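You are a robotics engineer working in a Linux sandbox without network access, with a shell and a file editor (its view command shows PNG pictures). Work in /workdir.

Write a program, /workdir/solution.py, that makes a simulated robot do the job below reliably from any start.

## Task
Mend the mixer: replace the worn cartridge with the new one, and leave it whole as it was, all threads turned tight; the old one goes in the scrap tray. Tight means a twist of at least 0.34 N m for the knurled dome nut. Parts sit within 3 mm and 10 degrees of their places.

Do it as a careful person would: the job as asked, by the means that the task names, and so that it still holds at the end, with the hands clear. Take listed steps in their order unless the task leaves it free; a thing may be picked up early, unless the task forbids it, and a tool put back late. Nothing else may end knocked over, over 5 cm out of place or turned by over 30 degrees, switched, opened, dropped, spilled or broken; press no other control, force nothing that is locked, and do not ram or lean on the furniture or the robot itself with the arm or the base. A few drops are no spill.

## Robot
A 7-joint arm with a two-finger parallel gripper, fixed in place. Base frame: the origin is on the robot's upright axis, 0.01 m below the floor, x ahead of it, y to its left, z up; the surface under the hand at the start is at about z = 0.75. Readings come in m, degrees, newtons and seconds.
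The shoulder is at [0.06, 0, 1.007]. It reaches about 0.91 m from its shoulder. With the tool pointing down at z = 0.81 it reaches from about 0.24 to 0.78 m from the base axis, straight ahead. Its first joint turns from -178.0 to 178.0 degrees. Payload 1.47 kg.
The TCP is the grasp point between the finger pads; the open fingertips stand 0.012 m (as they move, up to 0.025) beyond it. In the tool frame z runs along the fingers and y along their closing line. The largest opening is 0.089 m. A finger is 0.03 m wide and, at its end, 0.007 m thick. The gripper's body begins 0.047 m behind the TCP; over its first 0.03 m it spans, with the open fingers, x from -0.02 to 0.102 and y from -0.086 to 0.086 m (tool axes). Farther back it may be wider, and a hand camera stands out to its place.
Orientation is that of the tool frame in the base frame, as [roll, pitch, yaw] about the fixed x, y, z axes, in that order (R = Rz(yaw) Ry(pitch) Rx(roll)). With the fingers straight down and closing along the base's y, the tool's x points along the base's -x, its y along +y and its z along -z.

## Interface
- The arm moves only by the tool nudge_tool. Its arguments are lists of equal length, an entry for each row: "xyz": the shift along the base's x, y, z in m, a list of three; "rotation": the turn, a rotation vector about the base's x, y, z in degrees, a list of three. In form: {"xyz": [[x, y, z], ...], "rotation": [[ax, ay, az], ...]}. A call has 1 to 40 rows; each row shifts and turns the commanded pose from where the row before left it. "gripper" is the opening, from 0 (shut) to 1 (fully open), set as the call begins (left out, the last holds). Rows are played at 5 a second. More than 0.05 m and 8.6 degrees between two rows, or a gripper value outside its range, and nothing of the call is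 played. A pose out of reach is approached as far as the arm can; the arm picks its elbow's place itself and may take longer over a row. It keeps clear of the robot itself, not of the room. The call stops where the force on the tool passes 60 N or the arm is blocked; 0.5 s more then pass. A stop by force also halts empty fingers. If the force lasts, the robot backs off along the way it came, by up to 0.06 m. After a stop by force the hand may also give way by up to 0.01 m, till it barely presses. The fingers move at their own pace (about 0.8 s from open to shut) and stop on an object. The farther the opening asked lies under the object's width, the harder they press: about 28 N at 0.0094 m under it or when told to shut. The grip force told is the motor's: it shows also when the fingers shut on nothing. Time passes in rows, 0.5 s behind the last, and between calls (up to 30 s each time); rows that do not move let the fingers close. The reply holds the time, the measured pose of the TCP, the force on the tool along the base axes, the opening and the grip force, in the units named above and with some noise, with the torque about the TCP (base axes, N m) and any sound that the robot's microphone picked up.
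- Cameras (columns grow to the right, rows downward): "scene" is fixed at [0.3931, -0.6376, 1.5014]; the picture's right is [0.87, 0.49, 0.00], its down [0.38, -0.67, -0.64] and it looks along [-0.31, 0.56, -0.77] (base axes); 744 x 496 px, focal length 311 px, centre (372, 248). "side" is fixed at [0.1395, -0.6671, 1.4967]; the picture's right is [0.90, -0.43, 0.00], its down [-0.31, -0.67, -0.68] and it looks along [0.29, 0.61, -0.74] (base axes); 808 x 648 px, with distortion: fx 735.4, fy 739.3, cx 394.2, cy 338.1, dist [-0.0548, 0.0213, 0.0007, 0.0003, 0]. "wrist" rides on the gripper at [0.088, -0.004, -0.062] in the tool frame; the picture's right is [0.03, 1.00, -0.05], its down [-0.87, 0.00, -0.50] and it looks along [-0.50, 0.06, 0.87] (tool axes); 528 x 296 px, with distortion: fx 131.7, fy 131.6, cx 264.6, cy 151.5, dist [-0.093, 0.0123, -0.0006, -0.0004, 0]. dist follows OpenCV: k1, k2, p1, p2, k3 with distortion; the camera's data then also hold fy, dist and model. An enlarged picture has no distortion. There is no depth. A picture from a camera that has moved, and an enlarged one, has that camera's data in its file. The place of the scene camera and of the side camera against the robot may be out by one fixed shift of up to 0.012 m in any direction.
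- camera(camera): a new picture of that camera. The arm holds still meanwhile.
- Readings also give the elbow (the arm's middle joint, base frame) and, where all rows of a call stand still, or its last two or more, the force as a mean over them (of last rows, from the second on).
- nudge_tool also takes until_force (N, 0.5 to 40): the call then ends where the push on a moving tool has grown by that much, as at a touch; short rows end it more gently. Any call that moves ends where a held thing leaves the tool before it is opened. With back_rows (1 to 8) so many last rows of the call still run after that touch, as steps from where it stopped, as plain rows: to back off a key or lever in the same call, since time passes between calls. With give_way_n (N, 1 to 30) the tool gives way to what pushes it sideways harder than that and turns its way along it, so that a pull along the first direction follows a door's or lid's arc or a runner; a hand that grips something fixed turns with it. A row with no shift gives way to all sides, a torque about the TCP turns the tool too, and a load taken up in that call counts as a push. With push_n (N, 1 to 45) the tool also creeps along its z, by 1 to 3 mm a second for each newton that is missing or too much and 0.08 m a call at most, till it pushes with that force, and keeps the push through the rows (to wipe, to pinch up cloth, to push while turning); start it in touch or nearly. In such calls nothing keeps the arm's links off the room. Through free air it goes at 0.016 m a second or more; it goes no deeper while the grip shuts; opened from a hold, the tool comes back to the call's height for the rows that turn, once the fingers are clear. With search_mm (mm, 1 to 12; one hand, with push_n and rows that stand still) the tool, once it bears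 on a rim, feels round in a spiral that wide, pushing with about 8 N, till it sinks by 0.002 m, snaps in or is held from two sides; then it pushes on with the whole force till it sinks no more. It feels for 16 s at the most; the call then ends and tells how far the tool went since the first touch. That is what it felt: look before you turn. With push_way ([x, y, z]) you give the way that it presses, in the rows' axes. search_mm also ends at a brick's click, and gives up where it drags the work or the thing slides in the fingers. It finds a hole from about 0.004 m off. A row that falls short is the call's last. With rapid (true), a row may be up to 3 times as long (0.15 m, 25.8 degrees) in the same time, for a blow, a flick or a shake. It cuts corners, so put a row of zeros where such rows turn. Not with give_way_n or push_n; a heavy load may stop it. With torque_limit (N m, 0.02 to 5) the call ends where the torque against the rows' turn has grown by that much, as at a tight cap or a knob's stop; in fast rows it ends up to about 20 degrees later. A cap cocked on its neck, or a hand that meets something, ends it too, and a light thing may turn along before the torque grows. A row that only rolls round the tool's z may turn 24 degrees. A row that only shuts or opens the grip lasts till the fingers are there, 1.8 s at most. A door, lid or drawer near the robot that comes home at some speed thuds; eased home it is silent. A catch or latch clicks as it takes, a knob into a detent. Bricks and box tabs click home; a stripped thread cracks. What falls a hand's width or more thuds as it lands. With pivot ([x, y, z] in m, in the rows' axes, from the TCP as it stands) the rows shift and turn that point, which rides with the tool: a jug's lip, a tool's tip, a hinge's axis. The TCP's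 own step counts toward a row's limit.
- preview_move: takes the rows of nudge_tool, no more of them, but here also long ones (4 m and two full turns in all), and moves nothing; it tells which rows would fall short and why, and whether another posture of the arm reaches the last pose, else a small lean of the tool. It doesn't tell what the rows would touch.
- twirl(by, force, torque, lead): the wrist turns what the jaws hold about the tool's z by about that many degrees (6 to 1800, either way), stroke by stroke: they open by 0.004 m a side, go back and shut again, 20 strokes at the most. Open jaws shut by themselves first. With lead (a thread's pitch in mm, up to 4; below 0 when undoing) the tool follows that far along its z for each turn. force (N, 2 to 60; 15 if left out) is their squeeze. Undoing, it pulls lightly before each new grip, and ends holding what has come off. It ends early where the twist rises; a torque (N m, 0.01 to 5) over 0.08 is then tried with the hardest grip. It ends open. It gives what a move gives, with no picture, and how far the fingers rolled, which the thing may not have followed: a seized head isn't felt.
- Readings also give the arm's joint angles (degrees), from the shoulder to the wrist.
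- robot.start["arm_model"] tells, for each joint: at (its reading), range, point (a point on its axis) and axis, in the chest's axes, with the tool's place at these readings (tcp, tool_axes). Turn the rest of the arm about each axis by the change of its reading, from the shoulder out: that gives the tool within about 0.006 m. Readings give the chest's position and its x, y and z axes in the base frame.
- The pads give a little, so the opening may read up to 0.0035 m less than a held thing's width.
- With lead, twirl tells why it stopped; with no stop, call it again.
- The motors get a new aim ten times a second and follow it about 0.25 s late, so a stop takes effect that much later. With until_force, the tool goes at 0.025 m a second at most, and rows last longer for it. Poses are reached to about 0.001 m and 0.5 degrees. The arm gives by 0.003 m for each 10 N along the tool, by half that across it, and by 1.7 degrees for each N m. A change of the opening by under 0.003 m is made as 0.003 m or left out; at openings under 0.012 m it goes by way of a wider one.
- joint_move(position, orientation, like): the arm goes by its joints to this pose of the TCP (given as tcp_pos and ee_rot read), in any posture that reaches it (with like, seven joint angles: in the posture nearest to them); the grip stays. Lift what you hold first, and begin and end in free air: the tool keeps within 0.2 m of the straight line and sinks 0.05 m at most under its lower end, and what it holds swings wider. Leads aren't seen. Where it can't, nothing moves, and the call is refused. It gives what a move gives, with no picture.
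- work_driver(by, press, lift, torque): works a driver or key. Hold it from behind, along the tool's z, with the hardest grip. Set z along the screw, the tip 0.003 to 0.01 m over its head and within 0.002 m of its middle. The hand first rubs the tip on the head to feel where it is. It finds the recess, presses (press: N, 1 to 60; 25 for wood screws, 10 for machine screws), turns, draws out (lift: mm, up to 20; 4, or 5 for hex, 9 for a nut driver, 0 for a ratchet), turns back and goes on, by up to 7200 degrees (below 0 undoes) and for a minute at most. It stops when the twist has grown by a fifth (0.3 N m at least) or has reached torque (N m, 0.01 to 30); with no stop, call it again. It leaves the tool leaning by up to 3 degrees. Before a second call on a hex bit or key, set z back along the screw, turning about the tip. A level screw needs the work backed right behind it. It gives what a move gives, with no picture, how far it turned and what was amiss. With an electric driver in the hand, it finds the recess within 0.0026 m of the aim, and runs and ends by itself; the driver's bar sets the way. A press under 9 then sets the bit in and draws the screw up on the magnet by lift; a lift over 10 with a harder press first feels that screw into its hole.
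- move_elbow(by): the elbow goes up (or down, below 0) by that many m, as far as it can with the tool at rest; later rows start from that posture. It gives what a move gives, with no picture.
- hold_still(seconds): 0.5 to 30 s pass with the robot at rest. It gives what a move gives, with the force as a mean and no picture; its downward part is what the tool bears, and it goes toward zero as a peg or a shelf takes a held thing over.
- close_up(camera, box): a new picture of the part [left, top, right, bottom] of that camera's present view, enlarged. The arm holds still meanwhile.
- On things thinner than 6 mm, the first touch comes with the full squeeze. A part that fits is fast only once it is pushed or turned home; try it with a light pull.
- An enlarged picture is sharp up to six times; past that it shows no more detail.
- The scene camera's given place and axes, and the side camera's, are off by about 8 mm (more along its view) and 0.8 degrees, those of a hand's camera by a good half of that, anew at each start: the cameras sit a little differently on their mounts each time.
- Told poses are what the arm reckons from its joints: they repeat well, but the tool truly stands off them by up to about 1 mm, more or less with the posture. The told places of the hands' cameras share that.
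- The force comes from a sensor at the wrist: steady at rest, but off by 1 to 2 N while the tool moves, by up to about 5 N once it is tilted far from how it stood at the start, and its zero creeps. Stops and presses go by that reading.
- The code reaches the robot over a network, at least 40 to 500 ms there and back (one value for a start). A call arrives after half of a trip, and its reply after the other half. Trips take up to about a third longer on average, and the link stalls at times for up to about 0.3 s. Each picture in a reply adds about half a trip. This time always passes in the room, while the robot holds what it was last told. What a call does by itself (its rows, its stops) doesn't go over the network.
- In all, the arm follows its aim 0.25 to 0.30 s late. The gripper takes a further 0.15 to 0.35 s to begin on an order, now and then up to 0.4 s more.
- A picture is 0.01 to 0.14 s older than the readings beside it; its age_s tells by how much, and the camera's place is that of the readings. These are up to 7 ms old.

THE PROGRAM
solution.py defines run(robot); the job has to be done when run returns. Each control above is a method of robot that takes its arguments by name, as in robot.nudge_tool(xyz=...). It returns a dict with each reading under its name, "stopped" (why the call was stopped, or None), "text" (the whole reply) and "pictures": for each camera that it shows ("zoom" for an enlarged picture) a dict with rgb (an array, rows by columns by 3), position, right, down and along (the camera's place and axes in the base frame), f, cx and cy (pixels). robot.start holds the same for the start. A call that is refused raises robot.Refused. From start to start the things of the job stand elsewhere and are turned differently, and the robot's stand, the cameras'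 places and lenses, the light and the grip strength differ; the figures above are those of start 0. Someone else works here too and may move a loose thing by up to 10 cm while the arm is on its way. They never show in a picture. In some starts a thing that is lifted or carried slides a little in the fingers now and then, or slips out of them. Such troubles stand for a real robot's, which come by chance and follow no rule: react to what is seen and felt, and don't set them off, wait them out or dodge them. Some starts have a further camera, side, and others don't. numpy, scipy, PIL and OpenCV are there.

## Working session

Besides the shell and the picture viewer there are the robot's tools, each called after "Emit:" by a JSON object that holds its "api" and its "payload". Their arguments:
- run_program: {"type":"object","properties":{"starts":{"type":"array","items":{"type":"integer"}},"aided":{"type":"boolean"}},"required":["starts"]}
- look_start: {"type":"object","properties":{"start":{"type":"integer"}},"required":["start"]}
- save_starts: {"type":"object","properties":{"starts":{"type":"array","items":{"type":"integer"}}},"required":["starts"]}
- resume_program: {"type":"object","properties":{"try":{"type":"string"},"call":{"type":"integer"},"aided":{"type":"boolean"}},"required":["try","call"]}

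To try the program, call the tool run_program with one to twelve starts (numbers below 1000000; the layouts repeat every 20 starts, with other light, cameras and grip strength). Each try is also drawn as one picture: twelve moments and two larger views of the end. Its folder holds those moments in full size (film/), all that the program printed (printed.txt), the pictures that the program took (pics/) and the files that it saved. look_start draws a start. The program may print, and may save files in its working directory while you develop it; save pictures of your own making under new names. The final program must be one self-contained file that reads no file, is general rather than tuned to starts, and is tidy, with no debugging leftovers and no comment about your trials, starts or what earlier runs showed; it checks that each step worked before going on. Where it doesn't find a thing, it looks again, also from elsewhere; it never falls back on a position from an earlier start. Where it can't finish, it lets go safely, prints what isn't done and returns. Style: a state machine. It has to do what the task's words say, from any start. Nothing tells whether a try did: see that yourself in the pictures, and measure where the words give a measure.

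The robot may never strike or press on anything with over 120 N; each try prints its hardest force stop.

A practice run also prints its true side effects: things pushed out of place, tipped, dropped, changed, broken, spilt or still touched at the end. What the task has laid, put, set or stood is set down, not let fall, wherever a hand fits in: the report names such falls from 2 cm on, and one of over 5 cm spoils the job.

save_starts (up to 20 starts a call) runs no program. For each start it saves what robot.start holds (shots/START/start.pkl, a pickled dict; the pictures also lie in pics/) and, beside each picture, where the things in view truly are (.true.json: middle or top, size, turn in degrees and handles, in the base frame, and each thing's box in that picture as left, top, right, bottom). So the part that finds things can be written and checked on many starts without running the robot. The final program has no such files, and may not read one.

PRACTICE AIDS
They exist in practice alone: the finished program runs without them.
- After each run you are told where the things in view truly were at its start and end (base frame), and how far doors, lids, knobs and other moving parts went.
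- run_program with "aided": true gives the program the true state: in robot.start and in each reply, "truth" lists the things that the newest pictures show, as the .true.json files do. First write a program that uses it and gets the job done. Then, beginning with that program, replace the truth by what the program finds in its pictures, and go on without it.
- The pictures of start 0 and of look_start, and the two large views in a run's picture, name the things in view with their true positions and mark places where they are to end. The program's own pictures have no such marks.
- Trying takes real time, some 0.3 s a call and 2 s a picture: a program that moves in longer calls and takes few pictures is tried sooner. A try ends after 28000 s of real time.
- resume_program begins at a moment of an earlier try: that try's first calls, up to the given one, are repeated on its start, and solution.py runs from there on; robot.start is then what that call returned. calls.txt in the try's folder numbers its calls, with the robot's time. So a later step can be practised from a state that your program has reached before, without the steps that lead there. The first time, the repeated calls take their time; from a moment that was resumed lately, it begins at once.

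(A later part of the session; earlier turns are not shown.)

```bash
cd /workdir && ls && wc -l src/* && cat mk.sh && cat src/1_base.py src/2_arm.py
```

```text
G.json
c3.txt
cal.pkl
cases.pkl
dev
dump.py
fitc.py
geo.py
lc.py
lib.py
lib2.py
lj.py
lp.py
lv.py
m.png
mk.sh
mkcases.py
mkr.py
mkx.sh
mont.py
moved.py
o.png
pics
pr.sh
runs
shots
slides.py
solution.py
src
src_021
src_024
src_025
start0
sub.py
t_17.py
t_c1.py
t_c2.py
t_c3.py
t_c4.py
t_c5.py
t_c6.py
t_cal.py
t_cases.py
t_ex.py
t_f.py
t_find.py
t_flip.py
t_hand.py
t_l.py
t_l2.py
t_l3.py
t_map.py
t_map2.py
t_obs.py
t_plan.py
t_pull.py
t_reach.py
t_snd.py
tune.py
tw.sh
v
  142 src/1_base.py
  178 src/2_arm.py
  128 src/3_view.py
  159 src/4_shape.py
   48 src/5_table.py
  428 src/6_bench.py
  323 src/7_repair.py
 1406 total
#!/bin/sh
# mk.sh [extra files]: dev build with spy + proxy;  mk.sh final: plain build
cd /workdir
if [ "$1" = final ]; then cat src/*.py > solution.py; else cat src/*.py "$@" dev/spy.py dev/proxy.py > solution.py; fi
python3 -c "import solution" && python3 -m pyflakes solution.py 2>/dev/null; wc -l src/*.py | tail -1
"""Mends a mixer tap: lever and nut off, worn cartridge to the scrap tray, new one in, nut and lever back on."""

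import copy
import itertools
import math
from collections import Counter
from dataclasses import dataclass

import cv2
import numpy as np
from scipy import ndimage, optimize
from scipy.spatial import ConvexHull
from scipy.spatial.transform import Rotation

UP = np.array([0.0, 0.0, 1.0])
SHOULDER = np.array([0.06, 0.0, 1.007])
ARM_LENGTH = 0.703
HAND_LENGTH = 0.247
FULL_GAP = 0.0888
WRIST_RANGE = 135.0
TABLE_HEIGHT = 0.745

DOT_SPACING = 0.008
CAP_TOP = 0.1472
STEM_TOP = 0.1369
KNURL_GRIP = 0.0915
CARTRIDGE_SEAT, NUT_SEAT, LEVER_SEAT = 68.7, 85.0, 118.7
THREAD_PITCH = 0.0015
THREAD_LENGTH = 0.0045
TIGHT = 0.34
HARDEST_PUSH = 46.0

# Ways to hold the mixer down by its nut while that is turned hard: the fingertips' height and the push.
HOLDS = [(0.1085, 26.0), (0.1085, 35.0), (0.098, 14.0)]

# The hand's turn and its offset from the lever's cap for each picture that measures the mixer.
LOOKOUTS = [(0, 0.0, 0.0, 0.14), (0, -0.06, 0.0, 0.11), (0, -0.02, 0.06, 0.055), (0, -0.02, -0.06, 0.05),
            (110, 0.0, 0.0, 0.05), (110, -0.03, 0.0, 0.19), (-110, -0.03, 0.0, 0.19), (-110, 0.0, 0.0, 0.05),
            (0, 0.0, 0.0, 0.05)]

GOOD_MATCH = 0.27
LEVEL = np.eye(6)[[0, 1, 5]]
FREE = np.diag([1.0, 1.0, 1.0, 2.0, 2.0, 2.0])
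TILTING = FREE[[0, 1, 3, 4, 5]]


class Setback(Exception):
    """A step did not work, and may be tried again."""


def require(condition, complaint):
    if not condition:
        raise Setback(complaint)


def wrap(angle):
    return (angle + 180.0) % 360.0 - 180.0


def turn(axes, *angles):
    return Rotation.from_euler(axes, angles if len(axes) > 1 else angles[0], degrees=True).as_matrix()


def twist(vector):
    return Rotation.from_rotvec(vector, degrees=True).as_matrix()


def unit(vectors):
    return vectors / (np.linalg.norm(vectors, axis=-1, keepdims=True) + 1e-12)


def bearing(vector):
    return math.degrees(math.atan2(vector[1], vector[0]))


def towards(heading):
    return turn("z", heading)[:, 0]


def apart(a, b):
    """The level distance between points."""
    return np.linalg.norm((a - b)[..., :2], axis=-1)


def azimuth(point):
    return bearing(point - SHOULDER)


def at_height(point, z):
    return np.array([point[0], point[1], z])


def polar(angle, radius, z):
    return at_height(SHOULDER, z) + radius * towards(angle)


def square(half, cell):
    """A level grid of shifts."""
    steps = np.arange(-half, half + cell / 2, cell)
    return np.stack(np.meshgrid(steps, steps, [0.0], indexing="ij"), -1)[:, :, 0]


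def fingers_down(heading, pitch=0.0, roll=0.0):
    """Tool axes with the fingers down and the camera's side towards the heading."""
    return turn("z", heading) @ np.diag([1.0, -1.0, -1.0]) @ turn("yx", pitch, roll)


def tip_length(gap):
    """How far the fingertips stand beyond the TCP at this opening."""
    return float(np.interp(gap, [0.0, 0.02, 0.034, 0.05, 0.07, FULL_GAP],
                           [0.0244, 0.0246, 0.0240, 0.0223, 0.0181, 0.0117]))


@dataclass
class Pose:
    """A place and axes; for a thing that was seen, also how well its outline matched."""
    p: np.ndarray
    R: np.ndarray
    match: float = 0.0

    def place(self, points):
        return self.p + points @ self.R.T

    def own(self, points):
        return (points - self.p) @ self.R

    def shifted(self, by):
        return Pose(self.p + by, self.R)

    def inverse(self):
        return Pose(-self.p @ self.R, self.R.T)

    def __matmul__(self, other):
        return Pose(self.place(other.p), self.R @ other.R)

    @property
    def heading(self):
        return bearing(self.R[:, 0])


def best_of(poses):
    return max(poses, key=lambda pose: pose.match)


def overreach(hand):
    """By how much a pose of the hand lies farther out than the arm reaches."""
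    wrist = hand.p - HAND_LENGTH * hand.R[:, 2]
    return apart(wrist, SHOULDER) - math.sqrt(ARM_LENGTH ** 2 - (wrist[2] - SHOULDER[2]) ** 2)


def facing(hand):
    """The heading of a hand, whatever its lean."""
    return bearing([hand.R[0, 0] - hand.R[1, 1], hand.R[1, 0] + hand.R[0, 1]])


def feasible(hand):
    wrist = hand.p - HAND_LENGTH * hand.R[:, 2]
    turned = abs(wrap(facing(hand) - azimuth(wrist)))
    return overreach(hand) < 0 and apart(wrist, SHOULDER) > 0.2 and turned < WRIST_RANGE + 10


def clearance(hand, gap, obstacles):
    """The distance from the fingers, the gripper and the wrist to the nearest of some points; below 0 inside."""
    points = hand.own(obstacles[apart(obstacles, hand.p) < 0.3])[:, None]
    middles = [[0.0, 0.0, -0.012], [0.042, 0.0, -0.077], [0.0, 0.0, -0.19]]
    halves = [[0.015, gap / 2 + 0.015, 0.035], [0.064, 0.086, 0.03], [0.05, 0.06, 0.11]]
    return np.min((np.abs(points - middles) - halves).max(-1), initial=1.0)


def way(start, end, step=0.04):
    """Poses along a straight line, kept within reach and never turning the wrist through its end."""
    angles = []
    for hand in (start, end):
        heading = facing(hand)
        lean = Rotation.from_matrix(fingers_down(heading).T @ hand.R).as_rotvec(degrees=True)
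        angles.append(np.r_[azimuth(hand.p) + wrap(heading - azimuth(hand.p)), lean])
    span = angles[1] - angles[0]
    rows = max(np.linalg.norm(end.p - start.p) / step, (abs(span[0]) + np.linalg.norm(span[1:])) / 8.2, 1)
    nearest = min(0.33, apart(start.p, SHOULDER), apart(end.p, SHOULDER))
    poses = []
    for share in np.linspace(0, 1, math.ceil(rows) + 1)[1:]:
        p, angle = start.p + share * (end.p - start.p), angles[0] + share * span
        hand = Pose(p, fingers_down(angle[0]) @ twist(angle[1:]))
        outward = max(nearest - apart(p, SHOULDER), 0) - max(overreach(hand), 0)
        poses.append(hand.shifted(outward * towards(azimuth(p))))
    longest = np.linalg.norm(np.diff([hand.p for hand in [start] + poses], axis=0), axis=1).max()
    return poses if longest < 0.049 or step < 0.01 else way(start, end, 0.7 * step)


class Arm:
    """Absolute moves, grips and presses on top of nudge_tool.

    hand is the measured pose, spot the one it is meant to have, aim the one that it is told.
    """

    def __init__(self, robot):
        self.robot, self.model = robot, robot.start["arm_model"]
        self.sounds = ""
        self.holding = 0.0
        self.zero = np.zeros(6)
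        self._read(robot.start)
        self.aim = self.spot = self.hand

    def _read(self, reply):
        self.hand = Pose(np.array(reply["tcp_pos"], float), turn("xyz", *reply["ee_rot"]))
        self.gap, self.joints = reply["finger_gap"], reply["joint angles"]
        self.load = np.r_[reply.get("mean force", reply["contact_force"]), reply["wrist_torque"]] - self.zero
        self.stopped = reply["stopped"] or next((key for key in reply if key.startswith("out of reach")), "")
        self.sounds += f" {reply.get('heard', '')}"

    @property
    def snapped(self):
        """Whether a catch was heard to take, and not to let go since."""
        return self.sounds.rfind("snap") > self.sounds.rfind("pop")

    def _play(self, poses, settle=2, **options):
        """Plays the poses; False if the touch or twist that was asked for ended them early."""
        poses = poses + poses[-1:] * settle
        for first in range(0, len(poses), 40):
            xyz, rotation = [], []
            for pose in poses[first:first + 40]:
                xyz.append(np.round(pose.p - self.aim.p, 4).tolist())
                rotation.append(Rotation.from_matrix(pose.R @ self.aim.R.T).as_rotvec(degrees=True).round(2).tolist())
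                self.aim = Pose(self.aim.p + xyz[-1], twist(rotation[-1]) @ self.aim.R)
            self._read(self.robot.nudge_tool(xyz=xyz, rotation=rotation, **options))
            if self.stopped:
                self.aim = self.spot = Pose(self.hand.p, self.aim.R if "row's line" in self.stopped else self.hand.R)
                break
        if self.holding and (self.gap < self.holding / 2 or "left the tool" in self.stopped):
            self.holding = 0.0
            raise Setback("it slipped out of the fingers")
        require(not self.stopped or "asked" in self.stopped, self.stopped)
        return not self.stopped

    def move(self, hand, step=0.04, **options):
        if np.linalg.norm(self.load[:3]) < 1.5:
            self.aim = Pose(self.hand.p, self.aim.R)
        poses = way(self.aim, hand, step)
        self.spot = poses[-1]
        return self._play(poses, **options)

    def back_off(self, by):
        self.move(Pose(self.hand.p - by * self.spot.R[:, 2], self.spot.R), 0.015)

    def tare(self):
        self.zero, self.load = self.zero + self.load, np.zeros(6)

    def feel(self, hand, force=3.0):
        """Creeps from free air towards a pose; True if it touched something on the way."""
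        self.tare()
        return not self.move(hand, 0.0025, until_force=force)

    def swing(self, hand):
        """Goes by the joints to a pose, into the posture with the elbow up."""
        like = [azimuth(hand.p), 0, 0, 100, 0, 80, wrap(azimuth(hand.p) - hand.heading)]
        angles = Rotation.from_matrix(hand.R).as_euler("xyz", degrees=True)
        self._read(self.robot.joint_move(position=hand.p.tolist(), orientation=angles.tolist(), like=like))
        self.aim = self.spot = self.hand
        require(not self.stopped, self.stopped)

    @property
    def wrist(self):
        """How far the hand is turned from facing straight out."""
        return wrap(self.spot.heading - azimuth(self.spot.p))

    def roll(self, angle, rate=22.0, rise=0.0, settle=2, **options):
        """Turns about the tool's own axis, anticlockwise as seen from above."""
        self.spot = Pose(self.spot.p, self.spot.R @ turn("z", -angle))
        return self._play([self.aim @ Pose(-share * rise * UP, turn("z", -share * angle))
                           for share in np.linspace(0, 1, int(abs(angle) / rate) + 2)[1:]], settle, **options)

    def rock(self):
        self._play([Pose(self.aim.p, self.aim.R @ turn("z", angle)) for angle in (3, 3, -3, -3, 0, 0)])

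    def rest(self):
        self._play([self.aim], 0)

    def grip(self, gap):
        self.holding = 0.0
        self._play([self.aim], gripper=min(1.0, gap / FULL_GAP))

    def clasp(self, width):
        self.grip(0.0)
        require(max(0.85 * width - 0.004, 0.001) < self.gap < width + 0.005, "the fingers did not shut on it")
        self.holding = self.gap

    def _give(self):
        """How far the hand shifts and turns for each newton that pushes it up."""
        points, axes = np.array(self.model["point"] + [self.model["tcp"]]), np.array(self.model["axis"])
        for i, angle in enumerate(np.subtract(self.joints, self.model["at"])):
            R = twist(axes[i] * angle)
            points[i + 1:] = (points[i + 1:] - points[i]) @ R.T + points[i]
            axes[i + 1:] = axes[i + 1:] @ R.T
        shifts = np.cross(axes, points[-1] - points[:-1])
        bends = 0.0011 * shifts[:, 2]
        return bends @ shifts + 0.0003 * UP, np.degrees(bends @ axes)

    def lean(self, force):
        """One step towards bearing down with a force, aiming off sideways by as much as the arm gives."""
        shift, tilt = self._give()
        more = np.clip(force - self.load[2], -8, 8)
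        load = self.load[2] + (more if abs(force) < abs(self.load[2]) else more / 2)
        aim = at_height(self.spot.p - load * shift, self.aim.p[2] - more * shift[2])
        self._play(way(self.aim, Pose(aim, twist(-load * tilt) @ self.spot.R), 0.002), 3)
        return abs(more) < 1.5

    def press(self, force):
        for _ in range(25):
            if self.lean(force):
                return

    def push(self, force):
        """Presses up to a force, or till something snaps or the arm can give no more, and eases off again."""
        try:
            for _ in range(25):
                if self.lean(force) or self.snapped:
                    break
        except Setback:
            self.rest()
        self.press(1.0)
```

```bash
cd /workdir && cat src/3_view.py src/4_shape.py src/5_table.py
```

```text
class View:
    """A picture of the hand's camera, the place that it was taken from and the things that screen it."""

    def __init__(self, picture, fix, hand, gap, screens=()):
        self.picture, self.hand, self.gap, self.screens = picture, hand, gap, screens
        self.edge_maps = {}
        self.rgb = picture["rgb"].astype(np.float32)
        self.size = np.array(self.rgb.shape[1::-1])
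        self.f = picture["f"]
        self.mount(fix)

    def mount(self, fix):
        """Corrects the told place by a shift and a turn in the camera's own axes."""
        told = np.column_stack([self.picture[key] for key in ("right", "down", "along")])
        self.eye = Pose(np.array(self.picture["position"]), told) @ Pose(fix[:3], twist(np.degrees(fix[3:])))

    def shifted(self, by):
        view = copy.copy(self)
        view.eye = self.eye.shifted(by)
        return view

    def project(self, points):
        q = self.eye.own(points)
        q = q[..., :2] / np.maximum(q[..., 2:], 1e-3)
        if self.picture.get("dist") is not None:
            r2 = np.minimum((q ** 2).sum(-1, keepdims=True), 4.0)
            q = q * (1 + r2 * (self.picture["dist"][0] + r2 * self.picture["dist"][1]))
        return self.f * q + [self.picture["cx"], self.picture["cy"]]

    def shows(self, points):
        """Which points lie in the picture and are not behind the hand or a screen."""
        pixels = self.project(points)
        inside = ((pixels > 2) & (pixels < self.size - 3)).all(-1)
        rays = self.eye.p + unit(points - self.eye.p)[..., None, :] * np.linspace(0.06, 0.15, 24)[:, None]
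        x, y, z = np.moveaxis(self.hand.own(rays), -1, 0)
        out, back = np.abs(y) - self.gap / 2, tip_length(self.gap) + 0.001 - z
        hand = (np.abs(x) < 0.017) & ((back > 0) & (out > -0.001) & (out < 0.01 + 0.4 * back) | (z < -0.025))
        nearer = np.linspace(0.06, 0.15, 24) < np.linalg.norm(points - self.eye.p, axis=-1, keepdims=True)
        for shape, pose in self.screens:
            inside &= ~shape.hides(pose.own(self.eye.p), pose.own(points))
        return inside & ~(hand & nearer).any(-1)

    def edges(self, blur):
        """For each pixel a complex number: how much of an edge it is, at twice the angle of its normal."""
        if not self.edge_maps:
            smooth = cv2.GaussianBlur(np.log(self.rgb + 25.0), (0, 0), 0.8)
            slope = cv2.Sobel(smooth, -1, 1, 0) + 1j * cv2.Sobel(smooth, -1, 0, 1)
            slope = 3 * slope - 2 * slope.mean(-1, keepdims=True)
            energy = (np.abs(slope) ** 2).sum(-1)
            floor = 5 * np.median(energy) + 1e-4
            self.edge_maps[0] = (slope ** 2).sum(-1) / (ndimage.maximum_filter(energy, 5) + floor)
        if blur not in self.edge_maps:
            self.edge_maps[blur] = ndimage.gaussian_filter(self.edge_maps[0], blur)
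        return self.edge_maps[blur]

    def colours(self, places, cell):
        """The colour seen at each place of a grid."""
        smooth = cv2.GaussianBlur(self.rgb, (0, 0), 0.4 * cell * self.f / abs(self.eye.p[2] - places[0, 0, 2]))
        return cv2.remap(smooth, self.project(places).astype(np.float32), None, cv2.INTER_LINEAR,
                         borderValue=(np.nan,) * 3)


class Camera:
    """The hand's camera. lean is how far the hand has to pitch for it to see a little beyond straight down."""

    def __init__(self, robot, arm):
        self.robot, self.arm = robot, arm
        self.fix = np.zeros(6)
        self.whole = self.wide()
        rays = np.array([arm.hand.R @ turn("y", angle) @ UP for angle in range(-10, 10)])
        self.lean = float(np.sum(~self.whole.shows(self.whole.eye.p + rays)))

    def wide(self):
        return View(self.robot.camera(camera="wrist")["pictures"]["wrist"], self.fix, self.arm.hand, self.arm.gap)

    def close(self, point, radius, screens=()):
        around = point + radius * np.vstack([np.eye(3), -np.eye(3)])
        pixels = self.whole.project(self.whole.hand.place(self.arm.hand.own(around)))
        low = np.clip(pixels.min(0), 0, self.whole.size - 30)
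        high = np.clip(pixels.max(0), low + 30, self.whole.size)
        reply = self.robot.close_up(camera="wrist", box=[int(v) for v in (*low, *high)])
        return View(reply["pictures"]["zoom"], self.fix, self.arm.hand, self.arm.gap, screens)


def redness(colours):
    return np.log((colours[..., 0] + 12.0) / (colours[..., 1] + 12.0))


def blueness(colours):
    return np.log((colours[..., 2] + 12.0) / (colours[..., :2].mean(-1) + 12.0))


def find_dots(view, middle, half, cell):
    """The red and the blue dot of the lever's cap as seen on the level plane through a point, or None."""
    places = middle + square(half, cell)
    colours = view.colours(places, cell)
    tints, spots = (redness(colours), blueness(colours)), []
    for tint in tints:
        ring = [ndimage.shift(tint, DOT_SPACING * 0.55 / cell * towards(a)[:2], order=1, cval=np.nan)
                for a in range(0, 360, 45)]
        spots.append(np.nan_to_num(cv2.GaussianBlur(tint - np.max(ring, 0), (0, 0), 0.0006 / cell)))
    peaks = [map(tuple, np.argwhere((spot == ndimage.maximum_filter(spot, round(0.006 / cell))) & (spot > 0.22)))
             for spot in spots]
    pairs = [(red, blue) for red, blue in itertools.product(*peaks)
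             if 0.7 < apart(places[red], places[blue]) / DOT_SPACING < 1.45]
    if not pairs:
        return None
    dots = []
    for peak, tint in zip(max(pairs, key=lambda pair: min(spots[0][pair[0]], spots[1][pair[1]])), tints):
        near = apart(places, places[peak]) < 0.5 * DOT_SPACING
        weight = np.clip((tint[near] - tint[peak]) / (tint[peak] - np.nanpercentile(tint[near], 30)) + 0.7, 0, 0.4)
        dots.append(np.average(places[near], 0, np.nan_to_num(weight)))
    return np.array(dots)


def triangulate(views, pixels, guess):
    """The camera's fix and the dots' places that make all their sightings agree, and the misfit left."""
    def misfit(x):
        errors, dots = [x[:3] / 0.005, x[3:6] / 0.008], x[6:].reshape(2, 3)
        for view, seen in zip(views, pixels):
            view.mount(x[:6])
            errors.append((view.project(dots) - seen).ravel() / view.f * np.linalg.norm(view.eye.p - dots[0]) / 0.0002)
        return np.concatenate(errors)

    result = optimize.least_squares(misfit, np.r_[np.zeros(6), guess.ravel()], x_scale=0.001)
    return result.x[:6], result.x[6:].reshape(2, 3), 0.0002 * np.abs(result.fun[6:]).max()


def along(a, b, spacing):
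    count = max(1, round(np.linalg.norm(b - a) / spacing))
    return a + (b - a) * ((np.arange(count) + 0.5) / count)[:, None]


class Turned:
    """A solid of revolution, from its section as (radius, height) corners in mm, anticlockwise."""

    def __init__(self, section, lift=0.0):
        self.section = np.array(section, float) + [0.0, lift]
        halves = [np.int32(np.round(4 * (self.section * [side, 1] + [40, 5]))) for side in (1, -1)]
        self.mask = cv2.erode(cv2.fillPoly(np.zeros((700, 320), np.uint8), halves, 1), np.ones((5, 5)))

    def contains(self, q):
        cells = 4 * np.stack([q[..., 2] + 5, np.hypot(q[..., 0], q[..., 1]) + 40])
        return ndimage.map_coordinates(self.mask, cells, order=0) > 0

    def edges(self):
        """Bits of edge: a point, its direction and the normals of the two faces that meet there."""
        corners = np.insert(self.section, 1, 0.0, axis=1)
        ends = np.roll(corners, -1, axis=0)
        normals = unit(np.cross([0.0, 1.0, 0.0], ends - corners))
        for i, (corner, end) in enumerate(zip(corners, ends)):
            for angle in np.linspace(0, 360, round(2.5 * corner[0]), endpoint=False):
                yield np.array([corner, [0, 1, 0], normals[i - 1], normals[i]]) @ turn("z", angle)
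            facets = [normals[i] @ turn("z", side) for side in (-5, 5)]
            for point, angle in itertools.product(along(corner, end, 2.5), range(0, 360, 10)):
                yield np.array([point, unit(end - corner), *facets]) @ turn("z", angle)


class Block:
    """A convex solid round some boxes, each given by its x, y and z values in mm."""

    def __init__(self, *boxes, lift=0.0, spacing=2.5):
        self.hull = ConvexHull([corner + lift * UP for box in boxes for corner in itertools.product(*box)])
        self.faces = np.unique(self.hull.equations.round(6), axis=0)
        self.spacing = spacing

    def contains(self, q):
        return (q @ self.faces[:, :3].T + self.faces[:, 3] < -0.5).all(-1)

    def edges(self):
        hull = self.hull
        for i, others in enumerate(hull.neighbors):
            for j in others[others > i]:
                normals = hull.equations[[i, j], :3]
                if normals[0] @ normals[1] < 0.9999:
                    a, b = hull.points[np.intersect1d(hull.simplices[i], hull.simplices[j])]
                    for point in along(a, b, self.spacing):
                        yield np.array([point, unit(b - a), *normals])


def body_solids():
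    return [Block(((-90.7, 44.7), (-85.5, 85.5), (0, 16.5)), spacing=6),
            Block(((-28.5, 28.5), (-77.7, 77.7), (16.5, 26.7)), spacing=6),
            Turned([(0, 26.7), (27, 26.7), (27, 84.3), (20.3, 84.3), (20.3, 92), (18.2, 92), (18.2, 67), (0, 67)])]


def cartridge_solids(lift=0.0):
    return [Turned([(0, 0), (17.5, 0), (17.5, 36.3), (12, 36.3), (12, 45), (0, 45)], lift),
            Block(((-4.5, 4.5), (-4.5, 4.5), (45, 67.2)), lift=lift, spacing=1.5)]


def nut_solids(lift=0.0):
    return [Turned([(21.5, 0), (26, 0), (26, 21), (25.2, 25.5), (23.4, 29), (21.5, 30.8), (18, 32), (12.5, 32),
                    (12.5, 22), (21.5, 22)], lift)]


def lever_solids(lift=0.0):
    return [Turned([(0, 0), (21, 0), (21, 21), (16, 28.3), (0, 28.3)], lift),
            Block(([-14], (-12, 12), (18.1, 23.6)), ([-82], (-10, 10), (28.3, 33.8)),
                  ([-85], (-4.8, 4.8), (28.7, 34.2)), lift=lift)]


class Shape:
    """A thing made of solids. Its z runs up its axis, its x away from the spout, handle or rib."""

    def __init__(self, solids, scale):
        self.solids, self.mm = solids, 0.001 * scale
        bits = np.array([bit for solid in solids for bit in solid.edges()])
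        self.points, self.directions, self.normals = bits[:, 0] * self.mm, bits[:, 1], bits[:, 2:]
        self.sharp = self.normals.prod(1).sum(1) < 0.87
        self.middle = (self.points.min(0) + self.points.max(0)) / 2
        self.radius = np.linalg.norm(self.points - self.middle, axis=1).max()

    def hides(self, eye, points):
        steps = np.geomspace(1.0, 160.0, 30)[:, None]
        rays = points[..., None, :] / self.mm + unit(eye - points)[..., None, :] * steps
        return np.any([solid.contains(rays) for solid in self.solids], (0, -1))

    def outline(self, eye):
        """Which bits of edge can be seen from a point in the thing's own axes."""
        sides = (self.normals * (eye - self.points)[:, None]).sum(-1) > 0
        shown = np.flatnonzero(sides.any(1) & (self.sharp | ~sides.all(1)))
        return shown[~self.hides(eye, self.points[shown])]

    def in_sight(self, view, pose):
        return view.shows(pose.place(self.points[::10])).mean() > 0.55

    def resting(self, place, R):
        """Its pose with these axes, its middle over a place and its lowest point at that height."""
        return Pose(place - at_height(R @ self.middle, (self.points @ R[2]).min()), R)

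    def agreement(self, view, pose, bits, blur, shifts=np.zeros(3)):
        """How well the picture's edges run along these bits of edge, for each shift.

        The bits are grouped by the way that they face, and a group with no support pulls the whole down.
        """
        points = pose.place(self.points[bits])
        pixels = view.project(points) @ [1, 1j]
        normals = 1j * (view.project(points + 0.001 * self.directions[bits] @ pose.R.T) @ [1, 1j] - pixels)
        outward = pixels - view.project(pose.place(self.middle)) @ [1, 1j]
        sides = np.angle(normals * np.sign((normals * outward.conj()).real))
        groups = np.abs(normals)[:, None] * np.cos(sides[:, None] - np.arange(8) * np.pi / 4).clip(0) ** 4
        cells = np.moveaxis(view.project(points + shifts[..., None, :])[..., ::-1], -1, 0)
        found = (ndimage.map_coordinates(view.edges(blur), cells, order=1) * np.exp(-2j * sides)).real
        sizes = groups.sum(0) + 1.0
        support = (found @ groups / sizes).clip(0) + 0.05
        return np.exp(np.log(support) @ np.sqrt(sizes) / np.sqrt(sizes).sum()) - 0.05

    def scan(self, view, guesses, shifts, cell):
        """Each guess with the shift that makes it match best; the best first."""
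        found, shifts = [], shifts.reshape(-1, 3)
        for guess in guesses:
            bits = self.outline(guess.own(view.eye.p))
            blur = math.ceil(0.35 * cell * view.f / np.linalg.norm(view.eye.p - guesses[0].p))
            match = self.agreement(view, guess, bits[np.linspace(0, len(bits) - 1, 140, dtype=int)], blur, shifts)
            found.append(Pose(guess.p + shifts[match.argmax()], guess.R, match.max()))
        return sorted(found, key=lambda pose: -pose.match)

    def refine(self, views, pose, freedom):
        """The nearby pose that matches best; each row of freedom is one step's shift (mm) and turn (degrees)."""
        def moved(x):
            R = twist(x @ freedom[:, 3:]) @ pose.R
            return Pose(pose.place(self.middle) + 0.001 * x @ freedom[:, :3] - R @ self.middle, R)

        def matches(trial):
            return [self.agreement(view, trial, bits, blur) for view, bits in zip(views, outlines)]

        for blur in (3, 1, 0):
            outlines = [self.outline(pose.own(view.eye.p)) for view in views]
            outlines = [bits[view.shows(pose.place(self.points[bits]))] for view, bits in zip(views, outlines)]
            simplex = np.eye(len(freedom) + 1, len(freedom), -1) * 0.3 * (1 + blur)
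            pose = moved(optimize.minimize(lambda x: -np.mean(matches(moved(x))), simplex[0], method="Nelder-Mead",
                                           options={"initial_simplex": simplex, "xatol": 0.03, "fatol": 1.0}).x)
        return Pose(pose.p, pose.R, min(matches(pose)))

    def reconcile(self, views, pose):
        """The nearby pose that matches several views best, each of which may be off by a millimetre or two."""
        pose = self.refine(views, pose, FREE)
        seen = np.array([self.refine([view], pose, FREE[:2]).place(self.middle) for view in views])
        sights = unit(seen - [view.eye.p for view in views])
        across = np.eye(3) - sights[:, None] * sights[:, :, None]
        middle = np.linalg.solve(across.sum(0), np.einsum("vij,vj->i", across, seen))
        misses = np.einsum("vij,vj->vi", across, middle - seen).clip(-0.002, 0.002)
        return self.refine([view.shifted(miss) for view, miss in zip(views, misses)],
                           pose.shifted(middle - pose.place(self.middle)), FREE)


class Table:
    """A plan of the table from wide views: where it is bare, where tall things stand, where a colour shows."""

    CELL = 0.003

    def __init__(self, views, mixer):
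        middle, away = mixer.p, unit(mixer.R[:, 0] + towards(azimuth(mixer.p)))
        self.views, self.z = views, middle[2]
        self.places = middle + square(0.66, self.CELL)
        self.reach = apart(self.places, SHOULDER)
        near = (apart(self.places, middle) < 0.3) & (self.reach > apart(middle, SHOULDER) - 0.1)
        covered = np.ones_like(near)
        for plan in self._plans(0.0):
            plan = np.log(plan + 90.0)
            plan -= np.nanmedian(plan[near], 0)
            hue = plan - plan.mean(-1, keepdims=True)
            slope = np.linalg.norm(np.gradient(plan + 2 * hue, axis=(0, 1)), axis=(0, -1))
            patches, _ = ndimage.label(self._depth((np.linalg.norm(hue, axis=-1) < 0.1) & (slope < 0.085)) > 0.015)
            wide = (patches > 0) & (np.bincount(patches.ravel(), near.ravel())[patches] * self.CELL ** 2 > 0.008)
            covered &= self._depth(~wide) > 0.018
        self.room = self._depth(~self._bulk(covered, 0.01))
        beyond = ((self.places - middle) @ away > 0) & (self.reach > 0.5) & (apart(self.places, middle) > 0.08)
        tall = self._depth(~(self._bulk(covered, 0.08) & beyond)) < 0.03
        behind = sum(0.01 * ndimage.shift(tall, away[:2] * far / self.CELL, order=0)
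                     for far in np.arange(0.03, 0.17, 0.01))
        tops = self.places + 2.0 * behind[..., None] * UP
        self.obstacles = tops[::3, ::3][(tall & (behind > 0))[::3, ::3]]

    def _plans(self, height):
        places = self.places + height * UP
        return [np.where(view.shows(places)[..., None], view.colours(places, self.CELL), np.nan) for view in self.views]

    def _depth(self, mask):
        return ndimage.distance_transform_edt(mask) * self.CELL

    def _bulk(self, mask, radius):
        """The parts of a mask that a disc of this radius fits into."""
        return self._depth(self._depth(mask) < radius) <= radius

    def patches(self, tint, size, height):
        """The three places within reach where two views agree best on a patch of this tint and size."""
        shown = [np.nan_to_num(tint(plan)).clip(0) for plan in self._plans(height)]
        inner, outer = (ndimage.gaussian_filter(shown, np.array([0, k, k]) * size / self.CELL) for k in (0.3, 0.8))
        clear = np.sort(inner - outer, 0)[-2] * (self.reach > 0.27) * (self.reach < 0.78)
        peaks = clear == ndimage.maximum_filter(clear, 50)
        return list(self.places[peaks][np.argsort(-clear[peaks])[:3]])
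```

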